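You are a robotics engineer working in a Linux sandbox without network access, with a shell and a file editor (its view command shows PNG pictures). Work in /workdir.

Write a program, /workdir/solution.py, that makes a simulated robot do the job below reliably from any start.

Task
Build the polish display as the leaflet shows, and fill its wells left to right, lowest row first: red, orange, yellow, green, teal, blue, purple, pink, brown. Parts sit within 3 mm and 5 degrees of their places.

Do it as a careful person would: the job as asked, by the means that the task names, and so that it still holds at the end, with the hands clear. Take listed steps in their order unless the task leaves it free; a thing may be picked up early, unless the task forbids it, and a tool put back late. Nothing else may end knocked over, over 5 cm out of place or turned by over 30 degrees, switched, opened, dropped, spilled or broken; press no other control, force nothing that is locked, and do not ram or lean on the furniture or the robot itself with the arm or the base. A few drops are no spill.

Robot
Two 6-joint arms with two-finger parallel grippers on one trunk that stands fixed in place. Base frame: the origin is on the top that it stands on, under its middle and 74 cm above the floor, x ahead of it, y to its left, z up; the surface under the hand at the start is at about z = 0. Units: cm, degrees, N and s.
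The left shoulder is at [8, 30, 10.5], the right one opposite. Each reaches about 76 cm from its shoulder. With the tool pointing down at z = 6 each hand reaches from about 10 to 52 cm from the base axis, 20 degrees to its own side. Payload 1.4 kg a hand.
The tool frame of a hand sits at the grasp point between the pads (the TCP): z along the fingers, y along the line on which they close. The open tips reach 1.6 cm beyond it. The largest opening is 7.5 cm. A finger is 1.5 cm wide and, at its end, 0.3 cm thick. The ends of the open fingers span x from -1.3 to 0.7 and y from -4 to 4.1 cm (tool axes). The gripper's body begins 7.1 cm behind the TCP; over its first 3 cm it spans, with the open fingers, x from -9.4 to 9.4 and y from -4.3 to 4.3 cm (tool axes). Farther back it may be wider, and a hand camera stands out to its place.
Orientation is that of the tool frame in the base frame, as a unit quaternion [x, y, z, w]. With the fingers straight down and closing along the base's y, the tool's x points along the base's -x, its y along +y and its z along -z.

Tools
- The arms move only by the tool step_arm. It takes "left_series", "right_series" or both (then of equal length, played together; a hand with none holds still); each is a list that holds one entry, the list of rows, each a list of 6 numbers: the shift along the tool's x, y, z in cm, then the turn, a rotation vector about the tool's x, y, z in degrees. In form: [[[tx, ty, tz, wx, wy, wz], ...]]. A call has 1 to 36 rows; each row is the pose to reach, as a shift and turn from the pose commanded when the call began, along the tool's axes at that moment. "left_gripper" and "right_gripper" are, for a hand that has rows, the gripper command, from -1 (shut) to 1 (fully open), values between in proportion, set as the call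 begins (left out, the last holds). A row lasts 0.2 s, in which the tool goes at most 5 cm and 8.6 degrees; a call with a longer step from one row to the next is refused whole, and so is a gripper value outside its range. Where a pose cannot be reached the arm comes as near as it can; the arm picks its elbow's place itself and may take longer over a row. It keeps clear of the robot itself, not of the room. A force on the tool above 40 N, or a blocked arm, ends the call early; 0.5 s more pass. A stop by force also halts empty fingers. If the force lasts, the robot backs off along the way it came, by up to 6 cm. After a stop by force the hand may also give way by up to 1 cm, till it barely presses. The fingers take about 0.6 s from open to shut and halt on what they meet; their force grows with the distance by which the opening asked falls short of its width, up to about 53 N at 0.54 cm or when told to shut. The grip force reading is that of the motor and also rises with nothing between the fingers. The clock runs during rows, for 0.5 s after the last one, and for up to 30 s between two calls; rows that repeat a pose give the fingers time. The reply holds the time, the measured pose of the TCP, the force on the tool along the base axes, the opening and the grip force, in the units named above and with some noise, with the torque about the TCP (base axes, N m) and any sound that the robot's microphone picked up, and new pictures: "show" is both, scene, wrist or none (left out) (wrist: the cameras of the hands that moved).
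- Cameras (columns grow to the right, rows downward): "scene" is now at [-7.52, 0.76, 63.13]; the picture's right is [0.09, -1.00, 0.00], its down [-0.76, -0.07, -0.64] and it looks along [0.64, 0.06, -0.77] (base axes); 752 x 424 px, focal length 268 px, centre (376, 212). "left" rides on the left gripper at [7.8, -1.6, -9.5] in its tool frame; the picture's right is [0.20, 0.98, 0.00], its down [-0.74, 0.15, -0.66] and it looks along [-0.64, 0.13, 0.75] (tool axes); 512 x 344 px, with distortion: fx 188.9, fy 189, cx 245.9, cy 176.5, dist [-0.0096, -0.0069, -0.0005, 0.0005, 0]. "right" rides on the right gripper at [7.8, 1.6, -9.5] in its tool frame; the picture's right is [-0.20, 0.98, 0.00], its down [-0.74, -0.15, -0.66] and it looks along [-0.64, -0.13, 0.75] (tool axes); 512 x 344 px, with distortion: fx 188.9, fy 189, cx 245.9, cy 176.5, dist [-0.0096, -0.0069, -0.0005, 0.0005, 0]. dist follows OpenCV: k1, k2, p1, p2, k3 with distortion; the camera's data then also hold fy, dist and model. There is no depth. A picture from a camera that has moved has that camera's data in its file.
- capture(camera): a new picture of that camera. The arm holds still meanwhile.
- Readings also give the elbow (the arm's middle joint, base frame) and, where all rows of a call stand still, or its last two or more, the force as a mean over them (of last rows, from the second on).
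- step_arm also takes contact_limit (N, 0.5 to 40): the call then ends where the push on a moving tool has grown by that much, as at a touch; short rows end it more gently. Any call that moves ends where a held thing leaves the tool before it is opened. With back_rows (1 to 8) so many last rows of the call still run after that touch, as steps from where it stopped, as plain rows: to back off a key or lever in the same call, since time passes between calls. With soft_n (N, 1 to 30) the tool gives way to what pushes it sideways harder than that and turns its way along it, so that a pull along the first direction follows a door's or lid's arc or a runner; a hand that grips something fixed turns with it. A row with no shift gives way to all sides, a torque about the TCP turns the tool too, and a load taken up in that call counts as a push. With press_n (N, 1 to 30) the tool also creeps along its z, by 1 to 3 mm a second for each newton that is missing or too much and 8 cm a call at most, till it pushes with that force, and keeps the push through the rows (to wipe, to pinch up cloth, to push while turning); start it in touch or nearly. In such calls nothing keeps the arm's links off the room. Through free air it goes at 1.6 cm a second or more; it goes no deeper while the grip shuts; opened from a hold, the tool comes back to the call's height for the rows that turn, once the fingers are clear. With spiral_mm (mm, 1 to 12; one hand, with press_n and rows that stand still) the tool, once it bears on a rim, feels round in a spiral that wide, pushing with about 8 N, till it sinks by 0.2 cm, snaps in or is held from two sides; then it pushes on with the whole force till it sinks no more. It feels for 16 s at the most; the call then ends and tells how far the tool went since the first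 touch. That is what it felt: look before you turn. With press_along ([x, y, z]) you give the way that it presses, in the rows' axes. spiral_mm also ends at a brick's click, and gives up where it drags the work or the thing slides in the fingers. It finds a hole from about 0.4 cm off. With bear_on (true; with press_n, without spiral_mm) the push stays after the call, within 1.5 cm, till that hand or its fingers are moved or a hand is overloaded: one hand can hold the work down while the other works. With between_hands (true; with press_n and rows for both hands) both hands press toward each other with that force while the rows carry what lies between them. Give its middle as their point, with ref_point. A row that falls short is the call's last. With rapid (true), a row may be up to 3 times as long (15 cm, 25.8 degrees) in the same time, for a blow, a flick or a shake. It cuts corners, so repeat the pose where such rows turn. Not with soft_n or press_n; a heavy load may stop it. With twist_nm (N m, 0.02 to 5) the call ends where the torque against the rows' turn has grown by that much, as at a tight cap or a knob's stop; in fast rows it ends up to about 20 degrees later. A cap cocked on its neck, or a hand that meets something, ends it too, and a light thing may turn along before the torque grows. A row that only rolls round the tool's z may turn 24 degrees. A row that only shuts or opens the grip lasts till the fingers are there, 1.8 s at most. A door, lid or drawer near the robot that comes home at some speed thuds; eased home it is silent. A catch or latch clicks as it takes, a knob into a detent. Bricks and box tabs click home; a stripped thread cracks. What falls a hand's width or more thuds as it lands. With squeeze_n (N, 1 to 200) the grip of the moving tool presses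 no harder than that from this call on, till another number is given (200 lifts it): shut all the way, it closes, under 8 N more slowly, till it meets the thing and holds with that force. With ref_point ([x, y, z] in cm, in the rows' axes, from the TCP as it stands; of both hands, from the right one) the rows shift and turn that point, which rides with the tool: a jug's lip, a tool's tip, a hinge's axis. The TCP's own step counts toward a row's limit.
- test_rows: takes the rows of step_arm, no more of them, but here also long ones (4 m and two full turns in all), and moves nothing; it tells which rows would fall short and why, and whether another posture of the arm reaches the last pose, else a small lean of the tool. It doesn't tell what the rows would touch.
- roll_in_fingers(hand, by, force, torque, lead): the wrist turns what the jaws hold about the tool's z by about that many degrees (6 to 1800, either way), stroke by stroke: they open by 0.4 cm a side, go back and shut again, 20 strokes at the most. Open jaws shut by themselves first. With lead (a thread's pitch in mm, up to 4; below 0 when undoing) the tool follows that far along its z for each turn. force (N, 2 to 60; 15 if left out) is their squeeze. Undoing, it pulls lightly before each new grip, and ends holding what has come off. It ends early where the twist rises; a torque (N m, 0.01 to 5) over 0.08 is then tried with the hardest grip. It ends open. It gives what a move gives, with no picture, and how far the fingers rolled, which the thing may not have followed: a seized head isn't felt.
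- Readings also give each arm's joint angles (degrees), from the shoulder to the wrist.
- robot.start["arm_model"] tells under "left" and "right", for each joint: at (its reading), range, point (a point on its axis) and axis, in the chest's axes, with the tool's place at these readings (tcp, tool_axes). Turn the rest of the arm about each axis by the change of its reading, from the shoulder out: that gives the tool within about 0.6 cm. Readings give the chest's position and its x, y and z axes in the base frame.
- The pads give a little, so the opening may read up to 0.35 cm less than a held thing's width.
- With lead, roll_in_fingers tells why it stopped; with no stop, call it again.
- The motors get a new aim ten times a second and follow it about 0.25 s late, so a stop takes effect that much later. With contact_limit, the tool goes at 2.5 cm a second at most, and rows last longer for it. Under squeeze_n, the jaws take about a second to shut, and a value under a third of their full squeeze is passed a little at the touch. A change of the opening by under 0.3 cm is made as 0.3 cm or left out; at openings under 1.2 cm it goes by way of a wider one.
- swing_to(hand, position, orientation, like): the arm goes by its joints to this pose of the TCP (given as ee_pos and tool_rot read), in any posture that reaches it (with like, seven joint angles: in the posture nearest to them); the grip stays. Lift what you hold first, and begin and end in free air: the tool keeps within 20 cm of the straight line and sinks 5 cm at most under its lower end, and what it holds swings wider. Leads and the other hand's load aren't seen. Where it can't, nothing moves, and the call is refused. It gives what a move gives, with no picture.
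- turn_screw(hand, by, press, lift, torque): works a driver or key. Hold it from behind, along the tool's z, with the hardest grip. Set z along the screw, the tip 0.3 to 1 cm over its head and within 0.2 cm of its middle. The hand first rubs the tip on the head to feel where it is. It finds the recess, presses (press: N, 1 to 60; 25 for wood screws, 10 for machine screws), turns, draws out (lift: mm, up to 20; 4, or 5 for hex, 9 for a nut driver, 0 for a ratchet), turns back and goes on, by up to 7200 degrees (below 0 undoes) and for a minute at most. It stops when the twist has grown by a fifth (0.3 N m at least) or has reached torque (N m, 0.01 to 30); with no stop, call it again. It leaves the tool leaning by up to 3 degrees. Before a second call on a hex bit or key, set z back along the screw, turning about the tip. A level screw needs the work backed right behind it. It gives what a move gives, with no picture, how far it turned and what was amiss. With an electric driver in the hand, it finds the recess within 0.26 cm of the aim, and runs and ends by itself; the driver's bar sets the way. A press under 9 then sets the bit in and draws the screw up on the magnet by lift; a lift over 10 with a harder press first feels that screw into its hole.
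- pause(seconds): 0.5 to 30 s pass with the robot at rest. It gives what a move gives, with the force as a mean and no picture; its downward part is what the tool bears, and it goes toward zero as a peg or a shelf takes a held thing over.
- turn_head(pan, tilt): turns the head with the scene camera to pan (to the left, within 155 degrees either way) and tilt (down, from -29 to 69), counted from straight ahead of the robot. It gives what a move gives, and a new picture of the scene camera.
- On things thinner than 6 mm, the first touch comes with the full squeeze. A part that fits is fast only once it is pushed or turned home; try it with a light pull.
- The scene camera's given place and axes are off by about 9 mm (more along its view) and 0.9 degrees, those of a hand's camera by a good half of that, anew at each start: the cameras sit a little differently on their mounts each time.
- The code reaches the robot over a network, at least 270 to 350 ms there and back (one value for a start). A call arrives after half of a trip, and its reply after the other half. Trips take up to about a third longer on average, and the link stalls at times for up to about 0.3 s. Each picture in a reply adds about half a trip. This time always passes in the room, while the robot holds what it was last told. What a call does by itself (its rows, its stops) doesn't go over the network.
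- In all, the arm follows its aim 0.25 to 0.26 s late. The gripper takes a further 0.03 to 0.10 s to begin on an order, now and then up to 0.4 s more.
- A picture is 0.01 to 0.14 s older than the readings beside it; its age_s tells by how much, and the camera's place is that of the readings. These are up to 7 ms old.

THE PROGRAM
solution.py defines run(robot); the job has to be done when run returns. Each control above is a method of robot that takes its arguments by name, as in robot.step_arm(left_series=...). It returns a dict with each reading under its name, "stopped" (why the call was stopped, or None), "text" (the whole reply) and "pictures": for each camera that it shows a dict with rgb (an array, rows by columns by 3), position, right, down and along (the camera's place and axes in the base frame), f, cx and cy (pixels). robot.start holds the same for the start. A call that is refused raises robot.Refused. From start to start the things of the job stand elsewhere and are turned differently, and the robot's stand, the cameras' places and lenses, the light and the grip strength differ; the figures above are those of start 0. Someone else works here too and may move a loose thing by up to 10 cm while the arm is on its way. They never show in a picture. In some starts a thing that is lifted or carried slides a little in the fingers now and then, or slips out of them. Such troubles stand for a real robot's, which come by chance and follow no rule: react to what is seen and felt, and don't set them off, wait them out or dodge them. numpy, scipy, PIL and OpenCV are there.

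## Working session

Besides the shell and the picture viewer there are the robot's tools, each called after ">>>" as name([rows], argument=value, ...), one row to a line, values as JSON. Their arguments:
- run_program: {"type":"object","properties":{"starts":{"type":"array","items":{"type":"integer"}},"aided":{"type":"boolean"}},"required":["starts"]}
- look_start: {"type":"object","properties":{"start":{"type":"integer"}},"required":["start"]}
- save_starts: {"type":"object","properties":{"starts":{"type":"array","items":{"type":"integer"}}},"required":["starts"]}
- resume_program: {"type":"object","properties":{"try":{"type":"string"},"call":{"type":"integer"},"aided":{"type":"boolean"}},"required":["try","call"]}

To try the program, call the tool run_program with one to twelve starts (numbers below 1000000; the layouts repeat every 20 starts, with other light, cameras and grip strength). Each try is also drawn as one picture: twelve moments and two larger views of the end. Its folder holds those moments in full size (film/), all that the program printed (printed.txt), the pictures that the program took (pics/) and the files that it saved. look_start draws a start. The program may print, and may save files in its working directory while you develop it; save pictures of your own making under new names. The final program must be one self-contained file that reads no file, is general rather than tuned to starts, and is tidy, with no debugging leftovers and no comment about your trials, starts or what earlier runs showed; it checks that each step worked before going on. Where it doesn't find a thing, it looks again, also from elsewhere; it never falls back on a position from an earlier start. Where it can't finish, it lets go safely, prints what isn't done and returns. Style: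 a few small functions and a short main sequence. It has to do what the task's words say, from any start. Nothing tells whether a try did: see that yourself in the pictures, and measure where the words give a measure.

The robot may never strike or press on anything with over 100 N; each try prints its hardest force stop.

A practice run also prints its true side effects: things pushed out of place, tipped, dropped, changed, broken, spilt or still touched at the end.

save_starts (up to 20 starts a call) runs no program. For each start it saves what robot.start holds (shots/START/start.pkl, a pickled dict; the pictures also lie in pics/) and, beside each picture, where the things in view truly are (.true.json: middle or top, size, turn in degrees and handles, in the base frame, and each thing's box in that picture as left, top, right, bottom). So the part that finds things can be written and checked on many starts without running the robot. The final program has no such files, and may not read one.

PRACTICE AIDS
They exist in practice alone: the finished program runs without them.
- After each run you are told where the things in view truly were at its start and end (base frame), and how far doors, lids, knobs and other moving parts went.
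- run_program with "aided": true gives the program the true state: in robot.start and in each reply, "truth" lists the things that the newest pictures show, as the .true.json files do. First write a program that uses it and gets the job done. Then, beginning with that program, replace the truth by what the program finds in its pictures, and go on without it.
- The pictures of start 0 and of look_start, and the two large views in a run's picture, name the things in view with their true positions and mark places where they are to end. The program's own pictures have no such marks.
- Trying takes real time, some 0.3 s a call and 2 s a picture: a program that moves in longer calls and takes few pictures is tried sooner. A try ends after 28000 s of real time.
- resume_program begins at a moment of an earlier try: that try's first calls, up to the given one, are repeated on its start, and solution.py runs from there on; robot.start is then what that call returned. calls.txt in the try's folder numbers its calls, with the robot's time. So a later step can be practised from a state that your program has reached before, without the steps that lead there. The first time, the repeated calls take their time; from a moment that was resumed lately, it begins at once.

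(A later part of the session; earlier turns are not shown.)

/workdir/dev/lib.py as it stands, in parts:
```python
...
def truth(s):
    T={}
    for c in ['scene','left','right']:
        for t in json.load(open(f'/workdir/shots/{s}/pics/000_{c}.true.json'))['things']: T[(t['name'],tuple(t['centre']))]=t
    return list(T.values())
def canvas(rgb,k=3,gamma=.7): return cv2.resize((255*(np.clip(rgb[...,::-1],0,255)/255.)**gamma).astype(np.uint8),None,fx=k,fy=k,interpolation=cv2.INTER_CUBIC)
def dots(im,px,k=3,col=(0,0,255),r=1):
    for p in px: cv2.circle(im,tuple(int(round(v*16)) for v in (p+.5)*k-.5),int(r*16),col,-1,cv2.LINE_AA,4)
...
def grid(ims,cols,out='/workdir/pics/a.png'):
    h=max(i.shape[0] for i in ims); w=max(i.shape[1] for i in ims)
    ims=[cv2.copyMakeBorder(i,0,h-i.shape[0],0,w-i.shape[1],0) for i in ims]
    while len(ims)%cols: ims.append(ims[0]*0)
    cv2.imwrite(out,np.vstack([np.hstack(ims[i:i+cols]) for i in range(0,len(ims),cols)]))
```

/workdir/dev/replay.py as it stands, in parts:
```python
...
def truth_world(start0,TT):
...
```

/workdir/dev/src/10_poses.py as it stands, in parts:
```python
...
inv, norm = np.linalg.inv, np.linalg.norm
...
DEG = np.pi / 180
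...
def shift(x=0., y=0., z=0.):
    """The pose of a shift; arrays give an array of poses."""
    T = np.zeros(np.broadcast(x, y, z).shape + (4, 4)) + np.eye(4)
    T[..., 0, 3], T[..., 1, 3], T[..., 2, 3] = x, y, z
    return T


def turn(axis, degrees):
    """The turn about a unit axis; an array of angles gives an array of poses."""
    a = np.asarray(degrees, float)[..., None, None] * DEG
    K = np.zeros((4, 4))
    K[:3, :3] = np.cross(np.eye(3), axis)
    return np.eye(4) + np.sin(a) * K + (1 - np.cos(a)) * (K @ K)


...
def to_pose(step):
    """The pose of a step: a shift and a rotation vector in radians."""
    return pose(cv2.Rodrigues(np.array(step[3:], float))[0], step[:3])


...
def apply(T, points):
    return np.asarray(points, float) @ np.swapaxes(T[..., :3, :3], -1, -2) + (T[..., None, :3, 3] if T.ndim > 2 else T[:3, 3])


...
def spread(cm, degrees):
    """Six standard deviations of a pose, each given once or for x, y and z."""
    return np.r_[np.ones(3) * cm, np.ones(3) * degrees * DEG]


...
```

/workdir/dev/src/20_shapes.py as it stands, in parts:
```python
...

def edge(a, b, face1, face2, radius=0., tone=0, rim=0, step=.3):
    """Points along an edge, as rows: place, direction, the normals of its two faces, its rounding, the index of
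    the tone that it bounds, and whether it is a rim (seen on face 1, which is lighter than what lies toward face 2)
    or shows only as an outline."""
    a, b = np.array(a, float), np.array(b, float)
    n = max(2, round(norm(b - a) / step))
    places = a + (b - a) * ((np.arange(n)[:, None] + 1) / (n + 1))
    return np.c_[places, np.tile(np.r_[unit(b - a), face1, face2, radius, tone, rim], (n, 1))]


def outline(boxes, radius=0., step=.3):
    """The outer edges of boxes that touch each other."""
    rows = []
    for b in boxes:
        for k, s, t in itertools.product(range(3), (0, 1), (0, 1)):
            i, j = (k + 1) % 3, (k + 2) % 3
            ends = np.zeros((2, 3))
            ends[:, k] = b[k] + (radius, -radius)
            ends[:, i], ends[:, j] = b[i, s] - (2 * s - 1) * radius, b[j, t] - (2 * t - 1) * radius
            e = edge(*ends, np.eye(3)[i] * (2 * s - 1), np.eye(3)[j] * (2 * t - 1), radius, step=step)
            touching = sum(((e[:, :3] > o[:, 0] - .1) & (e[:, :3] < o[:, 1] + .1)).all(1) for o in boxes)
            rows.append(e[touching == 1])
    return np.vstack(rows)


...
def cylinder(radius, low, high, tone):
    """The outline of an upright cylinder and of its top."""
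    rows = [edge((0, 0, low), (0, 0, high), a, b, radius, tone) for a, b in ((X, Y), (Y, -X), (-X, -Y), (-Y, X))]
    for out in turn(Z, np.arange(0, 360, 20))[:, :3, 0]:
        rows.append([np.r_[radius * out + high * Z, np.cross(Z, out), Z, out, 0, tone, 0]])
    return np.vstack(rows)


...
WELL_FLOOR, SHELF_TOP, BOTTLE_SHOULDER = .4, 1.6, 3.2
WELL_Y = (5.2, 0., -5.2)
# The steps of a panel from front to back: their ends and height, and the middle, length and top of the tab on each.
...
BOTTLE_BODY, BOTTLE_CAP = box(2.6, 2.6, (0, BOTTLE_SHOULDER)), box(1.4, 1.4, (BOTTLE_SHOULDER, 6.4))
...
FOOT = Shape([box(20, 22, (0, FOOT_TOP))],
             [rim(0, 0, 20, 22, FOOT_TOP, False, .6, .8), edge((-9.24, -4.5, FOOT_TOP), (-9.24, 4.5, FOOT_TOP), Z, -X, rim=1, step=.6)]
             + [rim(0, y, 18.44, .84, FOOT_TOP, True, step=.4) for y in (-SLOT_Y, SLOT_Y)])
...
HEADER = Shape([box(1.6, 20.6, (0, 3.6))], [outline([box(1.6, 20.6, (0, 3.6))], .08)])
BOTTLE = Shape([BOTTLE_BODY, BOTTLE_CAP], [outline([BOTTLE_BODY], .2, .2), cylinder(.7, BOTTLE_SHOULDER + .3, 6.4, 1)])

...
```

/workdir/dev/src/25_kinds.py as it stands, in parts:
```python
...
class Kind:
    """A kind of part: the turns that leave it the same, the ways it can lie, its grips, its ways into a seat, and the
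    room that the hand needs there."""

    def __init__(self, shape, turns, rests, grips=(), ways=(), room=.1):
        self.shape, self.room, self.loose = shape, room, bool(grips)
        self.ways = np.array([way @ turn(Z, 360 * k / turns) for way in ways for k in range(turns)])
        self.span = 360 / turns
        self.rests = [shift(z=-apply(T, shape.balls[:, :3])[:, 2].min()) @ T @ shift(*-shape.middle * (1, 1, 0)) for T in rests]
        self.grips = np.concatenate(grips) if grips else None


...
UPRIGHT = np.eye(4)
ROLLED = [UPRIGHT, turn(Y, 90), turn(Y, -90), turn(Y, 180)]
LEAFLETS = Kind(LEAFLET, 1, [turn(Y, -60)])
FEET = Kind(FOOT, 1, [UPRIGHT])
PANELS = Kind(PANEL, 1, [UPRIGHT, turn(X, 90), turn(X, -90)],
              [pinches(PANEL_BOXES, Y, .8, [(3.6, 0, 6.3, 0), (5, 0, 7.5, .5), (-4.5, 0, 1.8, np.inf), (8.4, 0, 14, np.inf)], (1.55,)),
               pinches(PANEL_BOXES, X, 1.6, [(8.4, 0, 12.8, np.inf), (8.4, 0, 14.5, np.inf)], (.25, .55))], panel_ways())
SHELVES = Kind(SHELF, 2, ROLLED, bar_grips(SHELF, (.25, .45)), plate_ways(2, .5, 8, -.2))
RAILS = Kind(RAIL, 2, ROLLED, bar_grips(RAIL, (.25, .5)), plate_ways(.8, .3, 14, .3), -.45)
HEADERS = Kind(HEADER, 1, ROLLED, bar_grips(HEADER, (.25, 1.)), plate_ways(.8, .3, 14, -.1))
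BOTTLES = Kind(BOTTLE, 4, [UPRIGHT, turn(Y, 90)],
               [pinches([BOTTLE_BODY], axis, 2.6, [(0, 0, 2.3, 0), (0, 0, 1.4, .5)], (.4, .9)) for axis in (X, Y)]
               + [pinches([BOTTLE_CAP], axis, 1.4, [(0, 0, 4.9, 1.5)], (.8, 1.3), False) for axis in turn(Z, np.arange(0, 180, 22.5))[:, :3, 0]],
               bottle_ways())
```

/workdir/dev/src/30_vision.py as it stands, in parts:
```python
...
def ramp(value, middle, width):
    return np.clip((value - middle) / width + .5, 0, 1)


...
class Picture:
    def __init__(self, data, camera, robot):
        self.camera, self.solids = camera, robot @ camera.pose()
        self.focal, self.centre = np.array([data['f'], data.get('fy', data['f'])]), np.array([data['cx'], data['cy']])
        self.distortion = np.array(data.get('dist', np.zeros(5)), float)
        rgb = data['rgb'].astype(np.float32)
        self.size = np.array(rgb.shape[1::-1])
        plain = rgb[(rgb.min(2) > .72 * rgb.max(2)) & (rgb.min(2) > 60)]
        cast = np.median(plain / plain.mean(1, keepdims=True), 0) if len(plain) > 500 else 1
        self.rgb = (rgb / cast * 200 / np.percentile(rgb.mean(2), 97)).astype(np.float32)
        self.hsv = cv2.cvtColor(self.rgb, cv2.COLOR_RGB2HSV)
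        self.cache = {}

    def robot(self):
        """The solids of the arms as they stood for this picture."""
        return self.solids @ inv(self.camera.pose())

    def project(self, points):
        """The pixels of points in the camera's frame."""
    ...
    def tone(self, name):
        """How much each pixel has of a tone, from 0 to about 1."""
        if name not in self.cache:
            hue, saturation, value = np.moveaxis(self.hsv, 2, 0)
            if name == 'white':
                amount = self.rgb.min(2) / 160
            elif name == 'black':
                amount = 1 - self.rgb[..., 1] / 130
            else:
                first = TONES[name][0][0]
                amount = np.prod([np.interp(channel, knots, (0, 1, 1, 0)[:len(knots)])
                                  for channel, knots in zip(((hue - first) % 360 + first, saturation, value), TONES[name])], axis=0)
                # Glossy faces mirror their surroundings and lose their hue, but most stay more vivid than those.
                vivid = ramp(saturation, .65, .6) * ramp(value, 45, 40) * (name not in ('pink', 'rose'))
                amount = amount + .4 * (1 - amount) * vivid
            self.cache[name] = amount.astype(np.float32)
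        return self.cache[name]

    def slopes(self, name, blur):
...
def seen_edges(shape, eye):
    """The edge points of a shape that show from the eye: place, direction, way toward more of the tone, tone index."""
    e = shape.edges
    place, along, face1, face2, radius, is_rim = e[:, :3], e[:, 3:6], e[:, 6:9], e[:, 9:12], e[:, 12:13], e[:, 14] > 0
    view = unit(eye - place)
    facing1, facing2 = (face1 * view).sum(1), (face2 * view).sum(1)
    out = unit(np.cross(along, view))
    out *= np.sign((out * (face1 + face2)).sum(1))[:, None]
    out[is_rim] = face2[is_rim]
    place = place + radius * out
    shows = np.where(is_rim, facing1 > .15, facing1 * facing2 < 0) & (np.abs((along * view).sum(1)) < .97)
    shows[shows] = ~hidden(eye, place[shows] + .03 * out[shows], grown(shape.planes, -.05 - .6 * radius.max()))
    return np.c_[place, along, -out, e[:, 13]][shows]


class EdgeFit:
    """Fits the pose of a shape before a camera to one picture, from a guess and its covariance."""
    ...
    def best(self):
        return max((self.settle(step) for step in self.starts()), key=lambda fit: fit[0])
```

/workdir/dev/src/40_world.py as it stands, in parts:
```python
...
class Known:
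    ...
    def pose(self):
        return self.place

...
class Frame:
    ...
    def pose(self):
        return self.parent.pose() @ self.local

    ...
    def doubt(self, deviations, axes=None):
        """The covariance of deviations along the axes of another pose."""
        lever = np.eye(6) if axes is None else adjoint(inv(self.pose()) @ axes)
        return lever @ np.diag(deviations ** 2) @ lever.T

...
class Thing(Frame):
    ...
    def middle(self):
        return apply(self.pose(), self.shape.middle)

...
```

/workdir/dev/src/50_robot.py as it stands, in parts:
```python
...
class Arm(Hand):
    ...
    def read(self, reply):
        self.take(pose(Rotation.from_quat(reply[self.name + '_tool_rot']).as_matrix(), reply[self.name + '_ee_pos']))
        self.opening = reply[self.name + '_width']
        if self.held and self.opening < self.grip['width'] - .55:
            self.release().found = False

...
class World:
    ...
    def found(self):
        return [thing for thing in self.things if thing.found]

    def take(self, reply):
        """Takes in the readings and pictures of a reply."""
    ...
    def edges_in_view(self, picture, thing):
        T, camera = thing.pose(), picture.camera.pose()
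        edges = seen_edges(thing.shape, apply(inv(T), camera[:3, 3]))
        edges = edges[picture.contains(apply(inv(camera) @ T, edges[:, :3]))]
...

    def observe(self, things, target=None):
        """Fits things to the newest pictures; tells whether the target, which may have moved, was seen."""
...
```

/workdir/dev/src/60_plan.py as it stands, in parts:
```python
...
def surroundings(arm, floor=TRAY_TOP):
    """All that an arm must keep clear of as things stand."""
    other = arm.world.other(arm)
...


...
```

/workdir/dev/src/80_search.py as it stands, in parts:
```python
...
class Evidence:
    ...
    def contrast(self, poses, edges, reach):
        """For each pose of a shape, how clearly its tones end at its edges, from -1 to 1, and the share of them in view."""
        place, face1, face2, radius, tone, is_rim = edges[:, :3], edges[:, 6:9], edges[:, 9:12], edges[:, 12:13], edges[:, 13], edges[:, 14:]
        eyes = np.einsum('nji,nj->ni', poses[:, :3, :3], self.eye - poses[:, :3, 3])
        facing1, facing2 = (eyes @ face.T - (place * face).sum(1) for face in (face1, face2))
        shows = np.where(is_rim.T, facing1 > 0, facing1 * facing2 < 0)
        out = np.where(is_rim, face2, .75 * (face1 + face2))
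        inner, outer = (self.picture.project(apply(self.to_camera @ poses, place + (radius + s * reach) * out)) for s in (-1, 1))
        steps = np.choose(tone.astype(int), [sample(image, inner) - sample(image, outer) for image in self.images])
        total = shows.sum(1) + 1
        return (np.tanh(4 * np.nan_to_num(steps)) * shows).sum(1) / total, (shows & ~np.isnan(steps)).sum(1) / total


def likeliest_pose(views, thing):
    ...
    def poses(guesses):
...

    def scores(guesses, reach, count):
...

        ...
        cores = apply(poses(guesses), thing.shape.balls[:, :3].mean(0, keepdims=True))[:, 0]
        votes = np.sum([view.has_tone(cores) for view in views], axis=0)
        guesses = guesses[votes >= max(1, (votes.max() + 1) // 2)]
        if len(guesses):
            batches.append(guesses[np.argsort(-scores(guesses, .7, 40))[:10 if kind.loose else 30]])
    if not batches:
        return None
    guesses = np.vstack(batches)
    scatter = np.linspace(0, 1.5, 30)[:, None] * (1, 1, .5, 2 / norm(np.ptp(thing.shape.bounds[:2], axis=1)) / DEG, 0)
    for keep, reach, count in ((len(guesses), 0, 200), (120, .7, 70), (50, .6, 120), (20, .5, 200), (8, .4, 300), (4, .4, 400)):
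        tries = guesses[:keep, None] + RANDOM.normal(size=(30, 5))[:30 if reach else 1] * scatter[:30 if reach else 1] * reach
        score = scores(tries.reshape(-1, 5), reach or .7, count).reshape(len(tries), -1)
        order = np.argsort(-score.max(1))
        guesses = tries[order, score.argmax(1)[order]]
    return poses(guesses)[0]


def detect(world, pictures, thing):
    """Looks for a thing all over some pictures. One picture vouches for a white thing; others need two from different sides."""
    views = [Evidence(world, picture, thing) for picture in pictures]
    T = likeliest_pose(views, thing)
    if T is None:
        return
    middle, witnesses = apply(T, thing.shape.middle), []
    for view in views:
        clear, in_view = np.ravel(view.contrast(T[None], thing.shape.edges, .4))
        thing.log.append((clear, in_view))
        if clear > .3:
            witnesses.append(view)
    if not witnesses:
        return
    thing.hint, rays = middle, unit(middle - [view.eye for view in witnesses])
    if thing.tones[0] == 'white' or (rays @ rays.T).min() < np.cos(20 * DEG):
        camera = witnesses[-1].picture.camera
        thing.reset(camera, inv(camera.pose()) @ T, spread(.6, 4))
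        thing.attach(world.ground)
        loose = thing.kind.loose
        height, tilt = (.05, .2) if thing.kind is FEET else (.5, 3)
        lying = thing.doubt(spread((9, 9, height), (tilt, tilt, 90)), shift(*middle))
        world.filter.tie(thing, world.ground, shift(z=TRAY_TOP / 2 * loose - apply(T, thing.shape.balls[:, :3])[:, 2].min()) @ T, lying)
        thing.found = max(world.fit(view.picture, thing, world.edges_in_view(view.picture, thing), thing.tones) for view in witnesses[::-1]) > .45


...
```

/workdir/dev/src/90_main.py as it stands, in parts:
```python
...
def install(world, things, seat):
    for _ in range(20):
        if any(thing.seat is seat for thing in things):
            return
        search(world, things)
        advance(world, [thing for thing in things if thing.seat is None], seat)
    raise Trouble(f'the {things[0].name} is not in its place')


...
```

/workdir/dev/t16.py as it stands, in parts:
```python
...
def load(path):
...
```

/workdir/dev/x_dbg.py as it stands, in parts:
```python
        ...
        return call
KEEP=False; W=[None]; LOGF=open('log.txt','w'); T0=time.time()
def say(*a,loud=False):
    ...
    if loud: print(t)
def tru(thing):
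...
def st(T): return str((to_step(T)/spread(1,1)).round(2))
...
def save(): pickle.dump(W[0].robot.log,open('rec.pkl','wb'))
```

```bash
cd /workdir && cat dev/fake.py dev/all.sh dev/why.py dev/replay.py dev/t31.py dev/lib.py dev/data.py dev/sh.py; ls runs; ls start0/pics
```

```text
# offline kinematic stand-in: python3 dev/fake.py layouts...
exec(open('/workdir/dev/lib.py').read())
import traceback
def tpose(t,shape):
    if shape is BOTTLE and t['tilt']>45:
        return shift(*t['centre'])@turn(Z,t['yaw']+LY)@turn(Y,90)@shift(z=-3.2)
    return shift(*t['centre'])@turn(Z,t['yaw']+90)@shift(z=-t['size'][2]/2)
LY=0
class Fake:
    def __init__(s,n):
        s.start=start(n); s.T={a:tool_pose(s.start,a) for a in ('left','right')}; s.w={'left':7.5,'right':7.5}; s.calls=0; s.rows=0; s.gw=0; s.pics=0
    def step_arm(s,**k):
        s.calls+=1
        for a in s.T:
            if a+'_series' in k:
                rows=np.array(k[a+'_series'][0]); assert 0<len(rows)<=36,len(rows); s.rows+=len(rows); s.pics+='show' in k
                P=[np.eye(4)]+[to_pose(r*spread(1,1)) for r in rows]
                for A,B in zip(P,P[1:]): g=gap(A,B); assert g[0]<=5 and g[1]<=8.6,g
                s.T[a]=s.T[a]@P[-1]
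            if a+'_gripper' in k: s.w[a]=3.75*(k[a+'_gripper']+1) or s.gw
        r={'pictures':{},'stopped':None}
        for a in s.T: r.update({a+'_ee_pos':s.T[a][:3,3],a+'_tool_rot':Rotation.from_matrix(s.T[a][:3,:3]).as_quat(),a+'_width':s.w[a]})
        return r
def survey(w):
    T=truth(w.n); used=[]
    key={'foot':'foot','side panel':'panel','shelf':'shelf','rail':'rail','header':'header'}
    for th in w.things:
        c=[t for t in T if key.get(th.name,th.name.split()[0]+' gel') in t['name'] and t not in used]
        if c: used.append(c[0]); P=tpose(c[0],th.shape)
        elif th.name=='header':
            p=min((t for t in w.things if t.kind is PANELS),key=lambda t:t.local[1,3]); P=p.local@shift(0,-5,-.1)@turn(Z,90)
        elif th.name=='side panel': P=w.things[1].local@shift(y=5.4)
        elif th.name=='rail':
            p=min((t for t in w.things if t.kind is PANELS),key=lambda t:t.local[1,3]); P=p.local@shift(0,-9.6,-.1)@turn(Z,90)
        else: print('missing',th.name); P=shift(20,-8-3*len(used)%9,0)
        th.reset(w.ground,P,spread(.01,.1)); th.found=True
    F=w.foot.pose(); w.furniture.append(planes(apply(F@shift(17,0,0)@turn(Y,37),corners(box((0,1),44,(0,30))))))
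    for a in w.arms:
        a.move(shift(0,-2*a.side,6)@a.pose()@turn(Y,-20)); travel(a,REST[a.side])
def search(w): pass
World.observe=lambda s,things,target=None: True
_ci=close_in
def close_in(arm,thing,grip):
    arm.world.robot.gw=grip['width']; _ci(arm,thing,grip); G=grip['pose']
    LOG.append('%s%s%.1f/%d@%.0f'%(arm.name[0].upper(),'' if grip['flat'] else 'c',grip['width'],round(np.degrees(np.arccos(-G[2,2]))),G[1,3]))
if __name__=='__main__':
  for n in map(int,sys.argv[1:]):
    t0=time.time(); rb=Fake(n); w=World(rb); w.n=n; steps=list_steps(w); out=[]
    try:
        survey(w)
        for things,seat in steps:
            LOG=[]; install(w,things,seat); out.append(things[0].name[:3]+':'+'>'.join(LOG))
    except Trouble as e: out.append('FAIL '+str(e))
    print(n,'%ds'%(time.time()-t0),rb.calls,'calls',rb.pics,'pics',' '.join(out),flush=True)
#!/bin/bash
export OMP_NUM_THREADS=1 OPENBLAS_NUM_THREADS=1; cd /workdir
(timeout 560 python3 dev/fake.py 0 2 4 6 8 10 12 14 16 18 > /tmp/f0.txt 2>&1 &  timeout 560 python3 dev/fake.py 1 3 5 7 9 11 13 15 17 19 > /tmp/f1.txt 2>&1; wait)
cat /tmp/f0.txt /tmp/f1.txt | uniq -c | sed 's/@-\?0//g; s/^ *1 //; s/Trying again: //' | cut -c1-330
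import sys
ARGS=sys.argv[1:]; __name__='x'
exec(open('/workdir/dev/fake.py').read())
BN=['f+','f-','palm','cam','base','upper','fore','j5','wrist','load']
def explain(arm,q,opening,load=None,without=(),floor=.8):
    w=arm.world; fr=arm.frames(q[None]); B=arm.bodies(fr,opening)+([(load[0],fr[6]@load[1])] if load else []); o=w.other(arm)
    S={'table':w.solids(floor=floor)[:1],'furn':np.array(w.furniture),'other':o.solids(),'self0':LINK_BODIES[0].planes@inv(fr[0][0]),'self1':LINK_BODIES[1].planes@inv(fr[1][0])}
    S.update({t.name+str(i):t.solids() for i,t in enumerate(w.found()) if t is not arm.held and t not in without}); out=[]
    for bn,b in zip(BN,B):
        for sn,s in S.items():
            if bn=='base' or sn.startswith('self') and bn in('upper','fore'): continue
            out.append((round(float(clearance([b],s)[0]),2),bn,sn))
    return q.round(0),sorted(out)[:3]
_fr=find_route
def find_route(arm,goal,opening,margin):
    r=_fr(arm,goal,opening,margin)
    if r is None and margin<2: print(' from',explain(arm,arm.true_joints(),opening,load_of(arm)),'\n to',explain(arm,goal,opening,load_of(arm)),'\n other',arm.world.other(arm).true_joints().round(0))
    return r
def go(n,upto=99,tries=2):
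    global LOG
    rb=Fake(n); w=World(rb); w.n=n; steps=list_steps(w); survey(w)
    for k,(things,seat) in enumerate(steps):
        LOG=[]
        while not any(t.seat is seat for t in things):
            if k==upto or sum(t.misses for t in things)>=tries: print('stuck at',k,things[0].name,LOG); return w,things,seat
            advance(w,[t for t in things if t.seat is None],seat)
    return w,None,None
if ARGS:
  for n in ARGS: print('==',n); go(int(n),tries=1)
exec(open('/workdir/dev/data.py').read())
class R: pass
def truth_world(start0,TT):
    r=R(); r.start=start0; w=World(r); list_steps(w)
    for a in w.arms: w.calibrate(a)
    for t in TT:
        k,sh=klass(t)
        if not k: continue
        th=[x for x in w.things if x.name.replace('side ','').split()[0]==k and not x.found][0]; T=tpose(t,sh); ok=min(t['tilt']%90,-t['tilt']%90)<2
        th.reset(w.ground,T,spread(0,0)); th.loosen(spread((.04,.04,.03 if ok else .3),(.1 if ok else 8,.1 if ok else 3,.4)),shift(*th.middle())); th.found=True; th.true=T
    return w
exec(open('/workdir/dev/replay.py').read())
ims=[]
for run,s in (('021',2),('022',2),('022',10)):
    rec=pickle.load(open(f'runs/{run}_start{s}/rec.pkl','rb')); w=truth_world(rec[0][2],truth(s))
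    B=[t for t in w.found() if t.kind is BOTTLES]
    for _,_,r in rec[1:]:
        w.take(r)
        if not w.pictures: continue
        w.observe([t for t in w.things if t.kind in (FEET,SHELVES)]); 
        for key,p in w.pictures.items():
            if key is w.head: continue
            for b in B:
                e=w.edges_in_view(p,b); C=inv(p.camera.pose()); d=norm(apply(C,b.middle()))
                if len(e)>70 and d<27:
                    T=C@b.true; EF=EdgeFit(p,e,b.tones,T,b.doubt(spread((.4,.4,.4),.01))); sh,_,_,stp=EF.best(); T=T@to_pose(stp)
                    c=p.project(apply(T,b.shape.middle)); k=200*d/(9*189); M=np.array([[k,0,100-k*c[0]],[0,k,100-k*c[1]]])
                    im=canvas(cv2.warpAffine(p.rgb,M,(200,200),flags=cv2.INTER_CUBIC),1,.8)
                    raw=im.copy(); dots(im,p.project(apply(T,e[:,:3]))@M[:,:2].T+M[:,2],1,(0,0,0),.6)
                    ims.append(np.vstack([raw[::-1,::-1],im[::-1,::-1]])); print(b.name,round(d),round(sh,2),stp[:3])
grid(ims[:18],9)
import glob,pickle,json,sys,os,time
for _f in sorted(glob.glob('/workdir/dev/src/*.py')): exec(compile(open(_f).read(),_f,'exec'))
np.set_printoptions(precision=2,suppress=True,linewidth=170)
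def start(s): return pickle.load(open(f'/workdir/shots/{s}/start.pkl','rb'))
def truth(s):
    T={}
    for c in ['scene','left','right']:
        for t in json.load(open(f'/workdir/shots/{s}/pics/000_{c}.true.json'))['things']: T[(t['name'],tuple(t['centre']))]=t
    return list(T.values())
def canvas(rgb,k=3,gamma=.7): return cv2.resize((255*(np.clip(rgb[...,::-1],0,255)/255.)**gamma).astype(np.uint8),None,fx=k,fy=k,interpolation=cv2.INTER_CUBIC)
def dots(im,px,k=3,col=(0,0,255),r=1):
    for p in px: cv2.circle(im,tuple(int(round(v*16)) for v in (p+.5)*k-.5),int(r*16),col,-1,cv2.LINE_AA,4)
def cam_pose(p): return pose(Rotation.from_matrix(np.c_[p['right'],p['down'],p['along']]).as_matrix(),p['position'])
def tool_pose(r,side): return pose(Rotation.from_quat(r[side+'_tool_rot']).as_matrix(),r[side+'_ee_pos'])
def grid(ims,cols,out='/workdir/pics/a.png'):
    h=max(i.shape[0] for i in ims); w=max(i.shape[1] for i in ims)
    ims=[cv2.copyMakeBorder(i,0,h-i.shape[0],0,w-i.shape[1],0) for i in ims]
    while len(ims)%cols: ims.append(ims[0]*0)
    cv2.imwrite(out,np.vstack([np.hstack(ims[i:i+cols]) for i in range(0,len(ims),cols)]))
# labelled scene pictures
exec(open('/workdir/dev/lib.py').read())
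def tpose(t,shape):
    if shape is BOTTLE and t['tilt']>45: return shift(*t['centre'])@turn(Z,t['yaw'])@turn(Y,90)@shift(z=-3.2)
    return shift(*t['centre'])@turn(Z,t['yaw']+90)@shift(z=-t['size'][2]/2)
def klass(t):
    n=t['name']
    if 'bottle' in n: return n.split()[1],BOTTLE
    for k,s in (('foot',FOOT),('panel',PANEL),('shelf',SHELF),('rail',RAIL),('header',HEADER)):
        if k in n: return k,s
    return None,None
import sys,cv2,numpy as np,glob
# sh.py rundir cols scale prefix[:x0,y0,x1,y1] ...
run,cols,scale=glob.glob('/workdir/runs/'+sys.argv[1]+'*')[0],int(sys.argv[2]),float(sys.argv[3]); ims=[]
for a in sys.argv[4:]:
    pat,*crop=a.split(':')
    for f in sorted(glob.glob(run+'/'+pat+'*')):
        im=cv2.imread(f)
        if crop: x0,y0,x1,y1=map(int,crop[0].split(',')); im=im[y0:y1,x0:x1]
        ims.append(cv2.resize(im,None,fx=scale,fy=scale,interpolation=cv2.INTER_AREA if scale<1 else cv2.INTER_CUBIC))
h=max(i.shape[0] for i in ims); w=max(i.shape[1] for i in ims)
ims=[cv2.copyMakeBorder(i,0,h-i.shape[0],0,w-i.shape[1],0) for i in ims]
while len(ims)%cols: ims.append(ims[0]*0)
cv2.imwrite('/workdir/pics/a.png',np.vstack([np.hstack(ims[i:i+cols]) for i in range(0,len(ims),cols)]))
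002_start1
003_start0
004_start0
004_start3
005_start0
006_start0
007_start0
008_start0
009_start0
010_start0
011_start0
012_start0
013_start0
014_start0
015_start0
016_start0
017_start0
018_start0
019_start0
019_start1
019_start2
019_start3
020_start2
021_start2
022_start10
022_start2
000_left.json
000_left.png
000_right.json
000_right.png
000_scene.json
000_scene.png
```

View /workdir/start0/pics/000_scene.png

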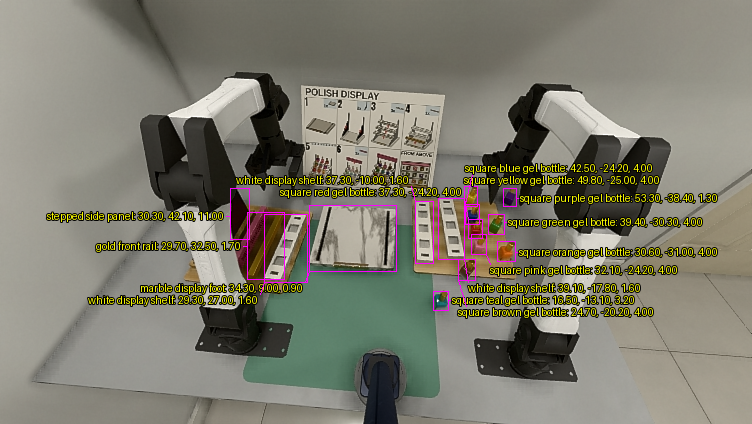

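```bash
cd /workdir && python3 dev/t31.py | head -30
```

```text
teal bottle 26 0.65 [-0.16  0.1  -0.14]
orange bottle 26 0.23 [ 1.18  0.24 -0.35]
orange bottle 22 0.58 [ 0.21 -0.01 -0.03]
green bottle 27 0.65 [ 0.22  0.04 -0.09]
purple bottle 24 0.38 [0.83 0.33 0.46]
teal bottle 23 0.58 [ 0.26 -0.17 -0.54]
red bottle 26 0.58 [-0.08 -0.16 -0.12]
orange bottle 26 0.46 [-0.27 -0.48 -0.41]
brown bottle 25 0.55 [ 0.16 -0.05 -0.25]
```

View /workdir/pics/a.png

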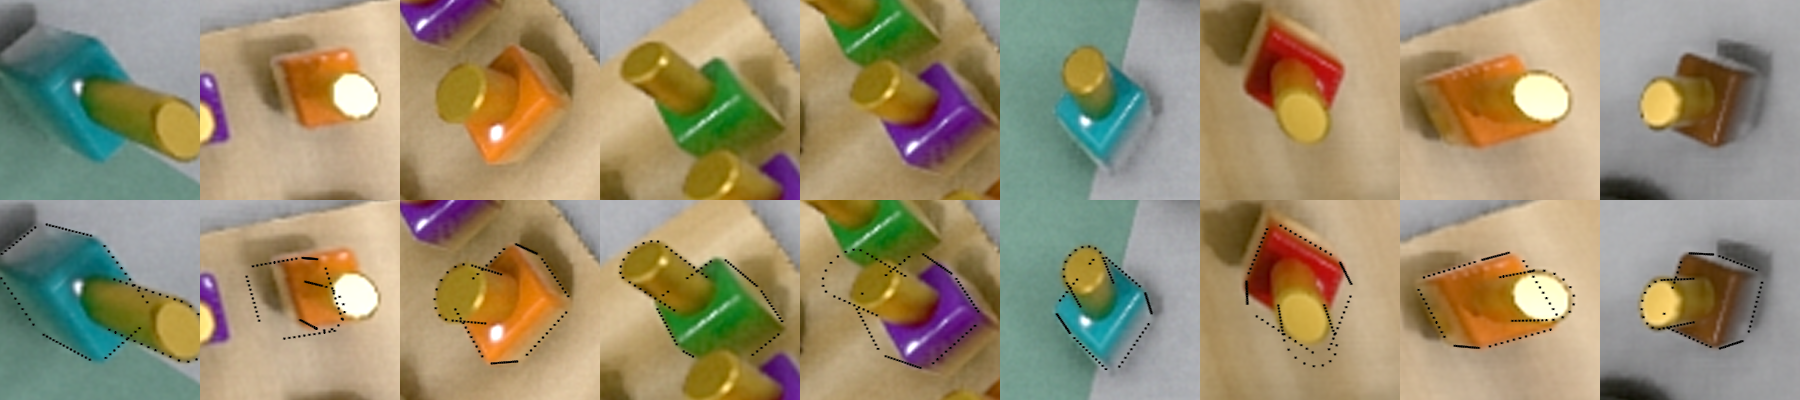

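```bash
cd /workdir && python3 - <<'E'
import re
p='dev/src/20_shapes.py'; s=open(p).read()
s=s.replace('''def edge(a, b, face1, face2, radius=0., tone=0, rim=0, step=.3):
    """Points along an edge, as rows: place, direction, the normals of its two faces, its rounding, the index of
    the tone that it bounds, and whether it is a rim (seen on face 1, which is lighter than what lies toward face 2)
    or shows only as an outline."""''','''def edge(a, b, face1, face2, radius=0., tone=0, rim=0, gloss=0., step=.3):
    """Points along an edge, as rows: place, direction, the normals of its two faces, its rounding, the index of
    the tone that it bounds, whether it is a rim (seen on face 1, which is lighter than what lies toward face 2) or
    shows only as an outline, and the sine of the angle under which its faces only mirror their surroundings."""''')
s=s.replace("face1, face2, radius, tone, rim], (n, 1))","face1, face2, radius, tone, rim, gloss], (n, 1))")
s=s.replace("def outline(boxes, radius=0., step=.3):","def outline(boxes, radius=0., gloss=0., step=.3):")
s=s.replace("(2 * t - 1), radius, step=step)","(2 * t - 1), radius, gloss=gloss, step=step)")
s=s.replace("Z, out, 0, tone, 0]])","Z, out, 0, tone, 0, 0]])")
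s=s.replace("outline([BOTTLE_BODY], .2, .2)","outline([BOTTLE_BODY], .2, GLOSS, .2)")
s=s.replace("WELL_Y = (5.2","import os; GLOSS=float(os.environ.get('GLOSS',.33))\nWELL_Y = (5.2")
open(p,'w').write(s)
p='dev/src/30_vision.py'; s=open(p).read()
s=s.replace("facing1, facing2 = (face1 * view).sum(1), (face2 * view).sum(1)","facing1, facing2 = ((face * view).sum(1) - e[:, 15] for face in (face1, face2))")
s=s.replace("""                amount = amount + .4 * (1 - amount) * vivid
""","""                amount = amount + .4 * (1 - amount) * vivid
                if name == 'gold':
                    amount = np.maximum(amount, ramp(self.rgb[..., 1], self.glare, 30))
""")
s=s.replace("""        self.hsv = cv2""","""        self.glare = .93 * 255 * 200 / np.percentile(rgb.mean(2), 97)
        self.hsv = cv2""")
open(p,'w').write(s)
p='dev/src/80_search.py'; s=open(p).read()
s=s.replace("edges[:, 13], edges[:, 14:]","edges[:, 13], edges[:, 14:15]")
s=s.replace("facing1, facing2 = (eyes @ face.T - (place * face).sum(1) for face in (face1, face2))","facing1, facing2 = (eyes @ face.T - (place * face).sum(1) - norm(eyes, axis=1)[:, None] * edges[:, 15] for face in (face1, face2))")
open(p,'w').write(s)
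E
cat > dev/t32.py <<'E'
exec(open('/workdir/dev/replay.py').read())
ims=[];E=[]
for run,s in (('021',2),('022',2),('022',10)):
    rec=pickle.load(open(f'runs/{run}_start{s}/rec.pkl','rb')); w=truth_world(rec[0][2],truth(s))
    B=[t for t in w.found() if t.kind is BOTTLES]
    for _,_,r in rec[1:]:
        w.take(r)
        if not w.pictures: continue
        w.observe([t for t in w.things if t.kind in (FEET,SHELVES)]); 
        for key,p in w.pictures.items():
            if key is w.head: continue
            for b in B:
                e=w.edges_in_view(p,b); C=inv(p.camera.pose()); d=norm(apply(C,b.middle()))
                if len(e)>50 and d<40:
                    T=C@b.true; EF=EdgeFit(p,e,b.tones,T,b.doubt(spread((.5,.5,.05),(.5,.5,4)),np.eye(4)@shift(*b.middle()))); sh,_,_,stp=EF.best(); T=T@to_pose(stp)
                    E.append((sh,norm(stp[:3]),norm(stp[3:])/DEG))
                    c=p.project(apply(T,b.shape.middle)); k=200*d/(9*189); M=np.array([[k,0,100-k*c[0]],[0,k,100-k*c[1]]])
                    im=canvas(cv2.warpAffine(p.rgb,M,(200,200),flags=cv2.INTER_CUBIC),1,.8)
                    dots(im,p.project(apply(T,e[:,:3]))@M[:,:2].T+M[:,2],1,(0,0,0),.6)
                    im=im[::-1,::-1].copy(); cv2.putText(im,'%.2f'%sh,(3,15),0,.5,(255,0,0),1); ims.append((d,im))
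E=np.array(E); print(GLOSS,len(E),E.mean(0),np.percentile(E,[10,50,90],axis=0).T.tolist().__repr__()[:0],np.percentile(E,[10,50,90],axis=0).T)
grid([i for d,i in sorted(ims,key=lambda x:x[0])[:27]],9)
E
for g in 0 .25 .42 .5 .33; do GLOSS=$g python3 dev/t32.py; done
```

```text
0.0 46 [0.58 0.43 1.51]  [[0.35 0.63 0.76]
 [0.04 0.22 1.18]
 [0.17 1.25 3.06]]
0.25 46 [0.66 0.36 1.18]  [[0.33 0.66 0.89]
 [0.04 0.14 1.12]
 [0.33 0.91 2.63]]
0.42 46 [0.68 0.33 1.08]  [[0.32 0.71 0.89]
 [0.05 0.15 0.92]
 [0.21 0.8  2.35]]
0.5 45 [0.68 0.28 1.12]  [[0.41 0.68 0.89]
 [0.04 0.13 0.7 ]
 [0.31 0.93 2.38]]
0.33 46 [0.67 0.34 1.1 ]  [[0.33 0.7  0.89]
 [0.04 0.12 0.98]
 [0.31 0.75 2.3 ]]
```

View /workdir/pics/a.png

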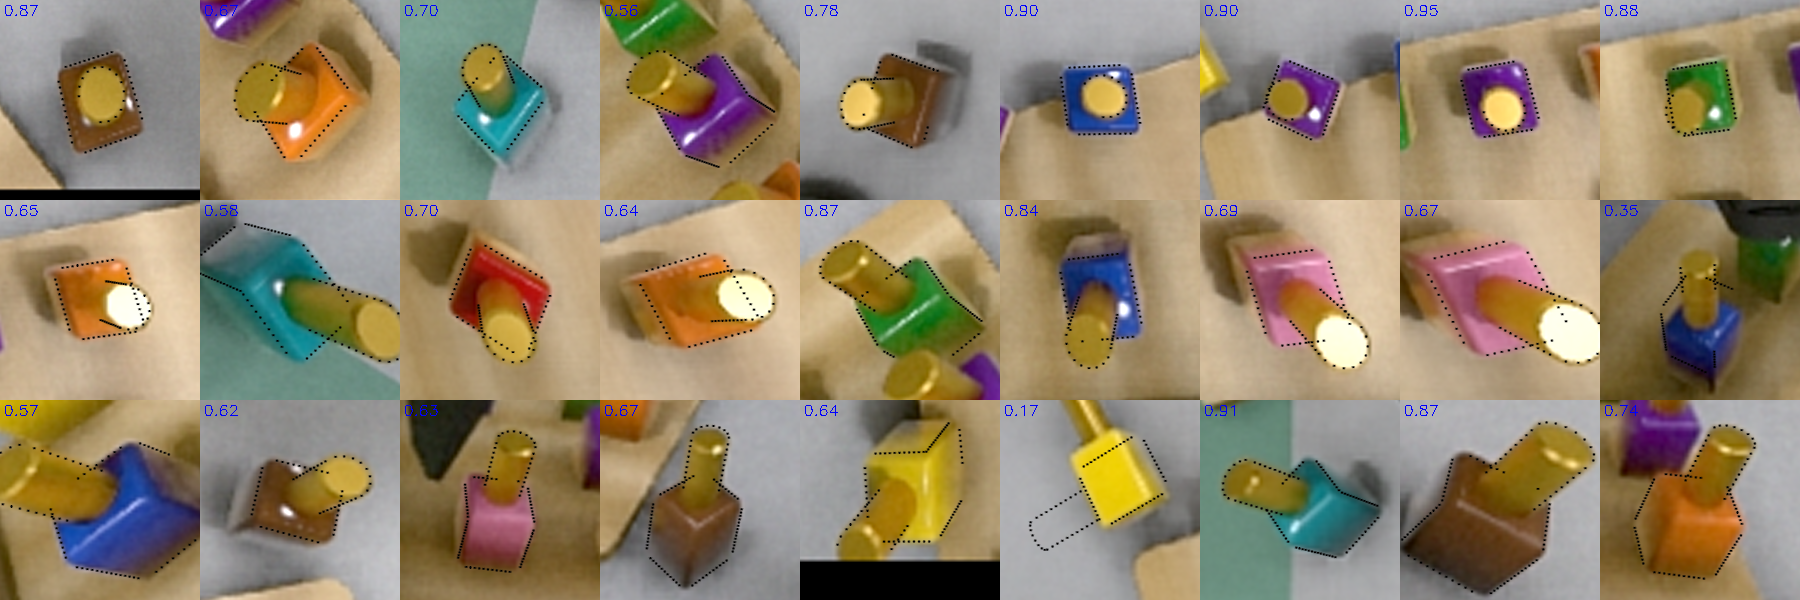

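```bash
cd /workdir && python3 - <<'E'
p='dev/src/20_shapes.py'; s=open(p).read()
s=s.replace("import os; GLOSS=float(os.environ.get('GLOSS',.33))\n","").replace(".2, GLOSS, .2)",".2, .36, .2)")
open(p,'w').write(s)
p='dev/src/80_search.py'; s=open(p).read()
s=s.replace('''        height, tilt = (.05, .2) if thing.kind is FEET else (.5, 3)
        lying = thing.doubt(spread((9, 9, height), (tilt, tilt, 90)), shift(*middle))
''','''        lying = thing.doubt(spread((9, 9, .5 if loose else .05), (*thing.kind.slant, 90)), shift(*middle) @ turn(Z, np.arctan2(-T[0, 1], T[1, 1]) / DEG))
''')
s=s.replace('''    scatter = np.linspace''','''    scatter = np.linspace''')
s=s.replace('''        score = scores(tries.reshape''','''        if kind is SHELVES and reach:
            tries[:, -2:] = guesses[:keep, None]
            tries[:, -2:, :2] += poses(guesses[:keep])[:, None, :2, 1] * np.array(WELL_Y[::2])[:, None]
        score = scores(tries.reshape''')
s=s.replace("if clear > .3:","if clear > (.5 if thing.kind is SHELVES else .3):")
open(p,'w').write(s)
p='dev/src/25_kinds.py'; s=open(p).read()
s=s.replace('''    """A kind of part: the turns that leave it the same, the ways it can lie, its grips, its ways into a seat, and the
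    room that the hand needs there."""

    def __init__(self, shape, turns, rests, grips=(), ways=(), room=.1):
        self.shape, self.room, self.loose = shape, room, bool(grips)''','''    """A kind of part: the turns that leave it the same, the ways it can lie and how far it may slant from them, its
    grips, its ways into a seat, and the room that the hand needs there."""

    def __init__(self, shape, turns, rests, slant, grips=(), ways=(), room=.1):
        self.shape, self.slant, self.room, self.loose = shape, slant, room, bool(grips)''')
s=s.replace("[turn(Y, -60)])","[turn(Y, -60)], (1, 3))").replace("Kind(FOOT, 1, [UPRIGHT])","Kind(FOOT, 1, [UPRIGHT], (.2, .2))")
s=s.replace("turn(X, -90)],\n","turn(X, -90)], (1.5, .5),\n").replace("ROLLED, bar_grips","ROLLED, (1.2, 4), bar_grips").replace("[UPRIGHT, turn(Y, 90)],\n","[UPRIGHT, turn(Y, 90)], (.7, .7),\n")
open(p,'w').write(s)
E
cat >> dev/x_dbg.py <<'E'
def gname(g): G=g['pose']; return '%s%.1f/%d@(%.1f,%.1f,%.1f)'%('' if g['flat'] else 'c',g['width'],round(np.degrees(np.arccos(np.clip(-G[2,2],-1,1)))),*G[:3,3])
def wrap(name,before,after=None):
    f=globals()[name]
    def g(*a,**k):
        if before: say(name,before(*a,**k))
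        t0=time.time()
        try: r=f(*a,**k)
        except Trouble as e: say('  !!',name,e); raise
        if after: say('  ->',name,after(r,*a,**k),'%.0fs'%(time.time()-t0))
        return r
    globals()[name]=g
if 'close_in' in globals():
    wrap('close_in',lambda arm,thing,grip:'%s %s %s'%(arm.name,thing.name,gname(grip)),lambda r,arm,thing,grip:'w %.2f err %s %s'%(arm.opening,st(inv(grip['pose'])@inv(thing.pose())@arm.pose()),tru(thing)))
    wrap('insert',lambda arm,seat,way:'%s %s'%(arm.name,arm.held.name),lambda r,arm,seat,way:'OK')
    wrap('misfit',None,lambda r,world,thing,seat:'%s %s %s'%(np.round(r,2),st(inv(seat)@inv(world.foot.pose())@thing.pose()),tru(thing)))
    wrap('plan_pick',None,lambda r,*a:r[0].name+' '+gname(r[1]))
    wrap('hand_over',lambda giver,joints,grip:'%s %s'%(giver.name,joints.round(0)))
    wrap('search',None)
    def print(*a): say(*a,loud=False); __builtins__['print'](('[%d] '%W[0].robot.n)+' '.join(map(str,a))) if isinstance(__builtins__,dict) else __builtins__.print(('[%d] '%W[0].robot.n)+' '.join(map(str,a)))
    _run=run
    def run(robot):
        try: _run(robot)
        finally:
            print('seated',sum(t.seat is not None for t in W[0].things),'misses',sum(t.misses for t in W[0].things),'clock',W[0].robot.last.get('clock'),'real %.0f'%(time.time()-T0))
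            if KEEP: save()
E
sed -i 's/^KEEP=False/KEEP=True/' dev/x_dbg.py; sed -i 's/for _ in range(20):/for _ in range(7):/' dev/src/90_main.py; dev/build.sh dev/x_dbg.py
```

```text
(no output)
```

>>> run_program(starts=[0], aided=true)

```text
start 0: the program crashed; ended at 993 s after 358 calls; force stops 0; side effects: riser gel yellow is still touched; picture: runs/023_start0/film.png
truly, at the start (base frame, cm): marble display foot middle [34.3, 9.0, 0.9], turned -90.0 degrees; stepped side panel middle [30.6, 47.5, 11.0], turned -94.0 degrees; stepped side panel middle [30.3, 42.1, 11.0], turned -94.0 degrees; white display shelf middle [29.3, 27.0, 1.6], turned -4.0 degrees; square red gel bottle middle [37.3, -24.2, 4.0], turned -90.0 degrees; square orange gel bottle middle [30.6, -31.0, 4.0], turned -173.0 degrees; square yellow gel bottle middle [49.8, -25.0, 4.0], turned 151.0 degrees; white display shelf middle [37.3, -10.0, 1.6], turned 0.0 degrees; square green gel bottle middle [39.4, -30.3, 4.0], turned -123.0 degrees; square teal gel bottle middle [16.5, -13.1, 3.2], turned -173.0 degrees; square blue gel bottle middle [42.5, -24.2, 4.0], turned -90.0 degrees; white display shelf middle [39.1, -17.8, 1.6], turned 2.0 degrees; square purple gel bottle middle [53.3, -38.4, 1.3], turned -118.0 degrees; square pink gel bottle middle [32.1, -24.2, 4.0], turned -90.0 degrees; square brown gel bottle middle [24.7, -20.2, 4.0], turned 47.0 degrees; gold front rail middle [29.7, 32.5, 1.7], turned -4.0 degrees
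truly, at the end (base frame, cm): marble display foot middle [34.3, 9.0, 0.9], turned -90.0 degrees; stepped side panel middle [34.3, 0.2, 10.6], turned -90.0 degrees; stepped side panel middle [34.3, 17.8, 10.6], turned -90.0 degrees; white display shelf middle [39.4, 9.0, 11.8], turned -90.0 degrees; square red gel bottle middle [29.4, 14.2, 7.8], turned 0.0 degrees; square orange gel bottle middle [29.4, 9.0, 7.8], turned -90.0 degrees; square yellow gel bottle middle [29.5, 3.7, 10.4], turned 179.0 degrees; white display shelf middle [34.4, 9.0, 8.3], turned 90.0 degrees; square green gel bottle middle [39.4, -30.3, 4.0], turned -123.0 degrees; square teal gel bottle middle [16.5, -13.1, 3.2], turned -173.0 degrees; square blue gel bottle middle [42.5, -24.2, 4.0], turned -90.0 degrees; white display shelf middle [29.4, 9.0, 4.8], turned 90.0 degrees; square purple gel bottle middle [53.3, -38.4, 1.3], turned -118.0 degrees; square pink gel bottle middle [32.1, -24.2, 4.0], turned -90.0 degrees; square brown gel bottle middle [24.7, -20.2, 4.0], turned 47.0 degrees; gold front rail middle [25.9, 9.0, 3.5], turned -90.0 degrees
[224] Trying again: out of reach for the right arm.
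[285] Trying again: the orange bottle did not go in.
[321] Trying again: the yellow bottle did not go in.
[329] Trying again: the yellow bottle did not go in.
[337] Trying again: the yellow bottle did not go in.
[346] Trying again: the yellow bottle did not go in.
[357] seated 8 misses 6 clock 992.0 real 514
Traceback (most recent call last):
  File "solution.py", line 1624, in run
    try: _run(robot)
         ~~~~^^^^^^^
  File "solution.py", line 1546, in run
    install(world, things, seat)
    ~~~~~~~^^^^^^^^^^^^^^^^^^^^^
  File "solution.py", line 1537, in install
    advance(world, [thing for thing in things if thing.seat is None], seat)
    ~~~~~~~^^^^^^^^^^^^^^^^^^^^^^^^^^^^^^^^^^^^^^^^^^^^^^^^^^^^^^^^^^^^^^^^
  File "solution.py", line 1336, in advance
    insert(arm, seat, thing.kind.ways[(costs + RANDOM.uniform(0, thing.misses, len(costs))).argmin()])
    ~~~~~~^^^^^^^^^^^^^^^^^^^^^^^^^^^^^^^^^^^^^^^^^^^^^^^^^^^^^^^^^^^^^^^^^^^^^^^^^^^^^^^^^^^^^^^^^^^^
  File "solution.py", line 1609, in g
    try: r=f(*a,**k)
           ~^^^^^^^^
  File "solution.py", line 1295, in insert
    arm.follow(tools(shift(*RANDOM.normal(size=2) * min(.1, .05 * thing.misses)) @ way[1:]), touching=True, contact_limit=25)
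    ~~~~~~~~~~^^^^^^^^^^^^^^^^^^^^^^^^^^^^^^^^^^^^^^^^^^^^^^^^^^^^^^^^^^^^^^^^^^^^^^^^^^^^^^^^^^^^^^^^^^^^^^^^^^^^^^^^^^^^^^^
  File "solution.py", line 817, in follow
    return self.play(self.readings_at(joints), **options)
           ~~~~~~~~~^^^^^^^^^^^^^^^^^^^^^^^^^^^^^^^^^^^^^
  File "solution.py", line 800, in play
    reply = self.world.take(self.world.robot.step_arm(**{self.name + '_series': [rows]}, **options))
                            ~~~~~~~~~~~~~~~~~~~~~~~~~^^^^^^^^^^^^^^^^^^^^^^^^^^^^^^^^^^^^^^^^^^^^^^
  File "solution.py", line 1555, in call
    r=getattr(s.robot,name)(**k); s.n+=1; s.last=r
Refused: row 1 steps farther than a row can; nothing moved
```

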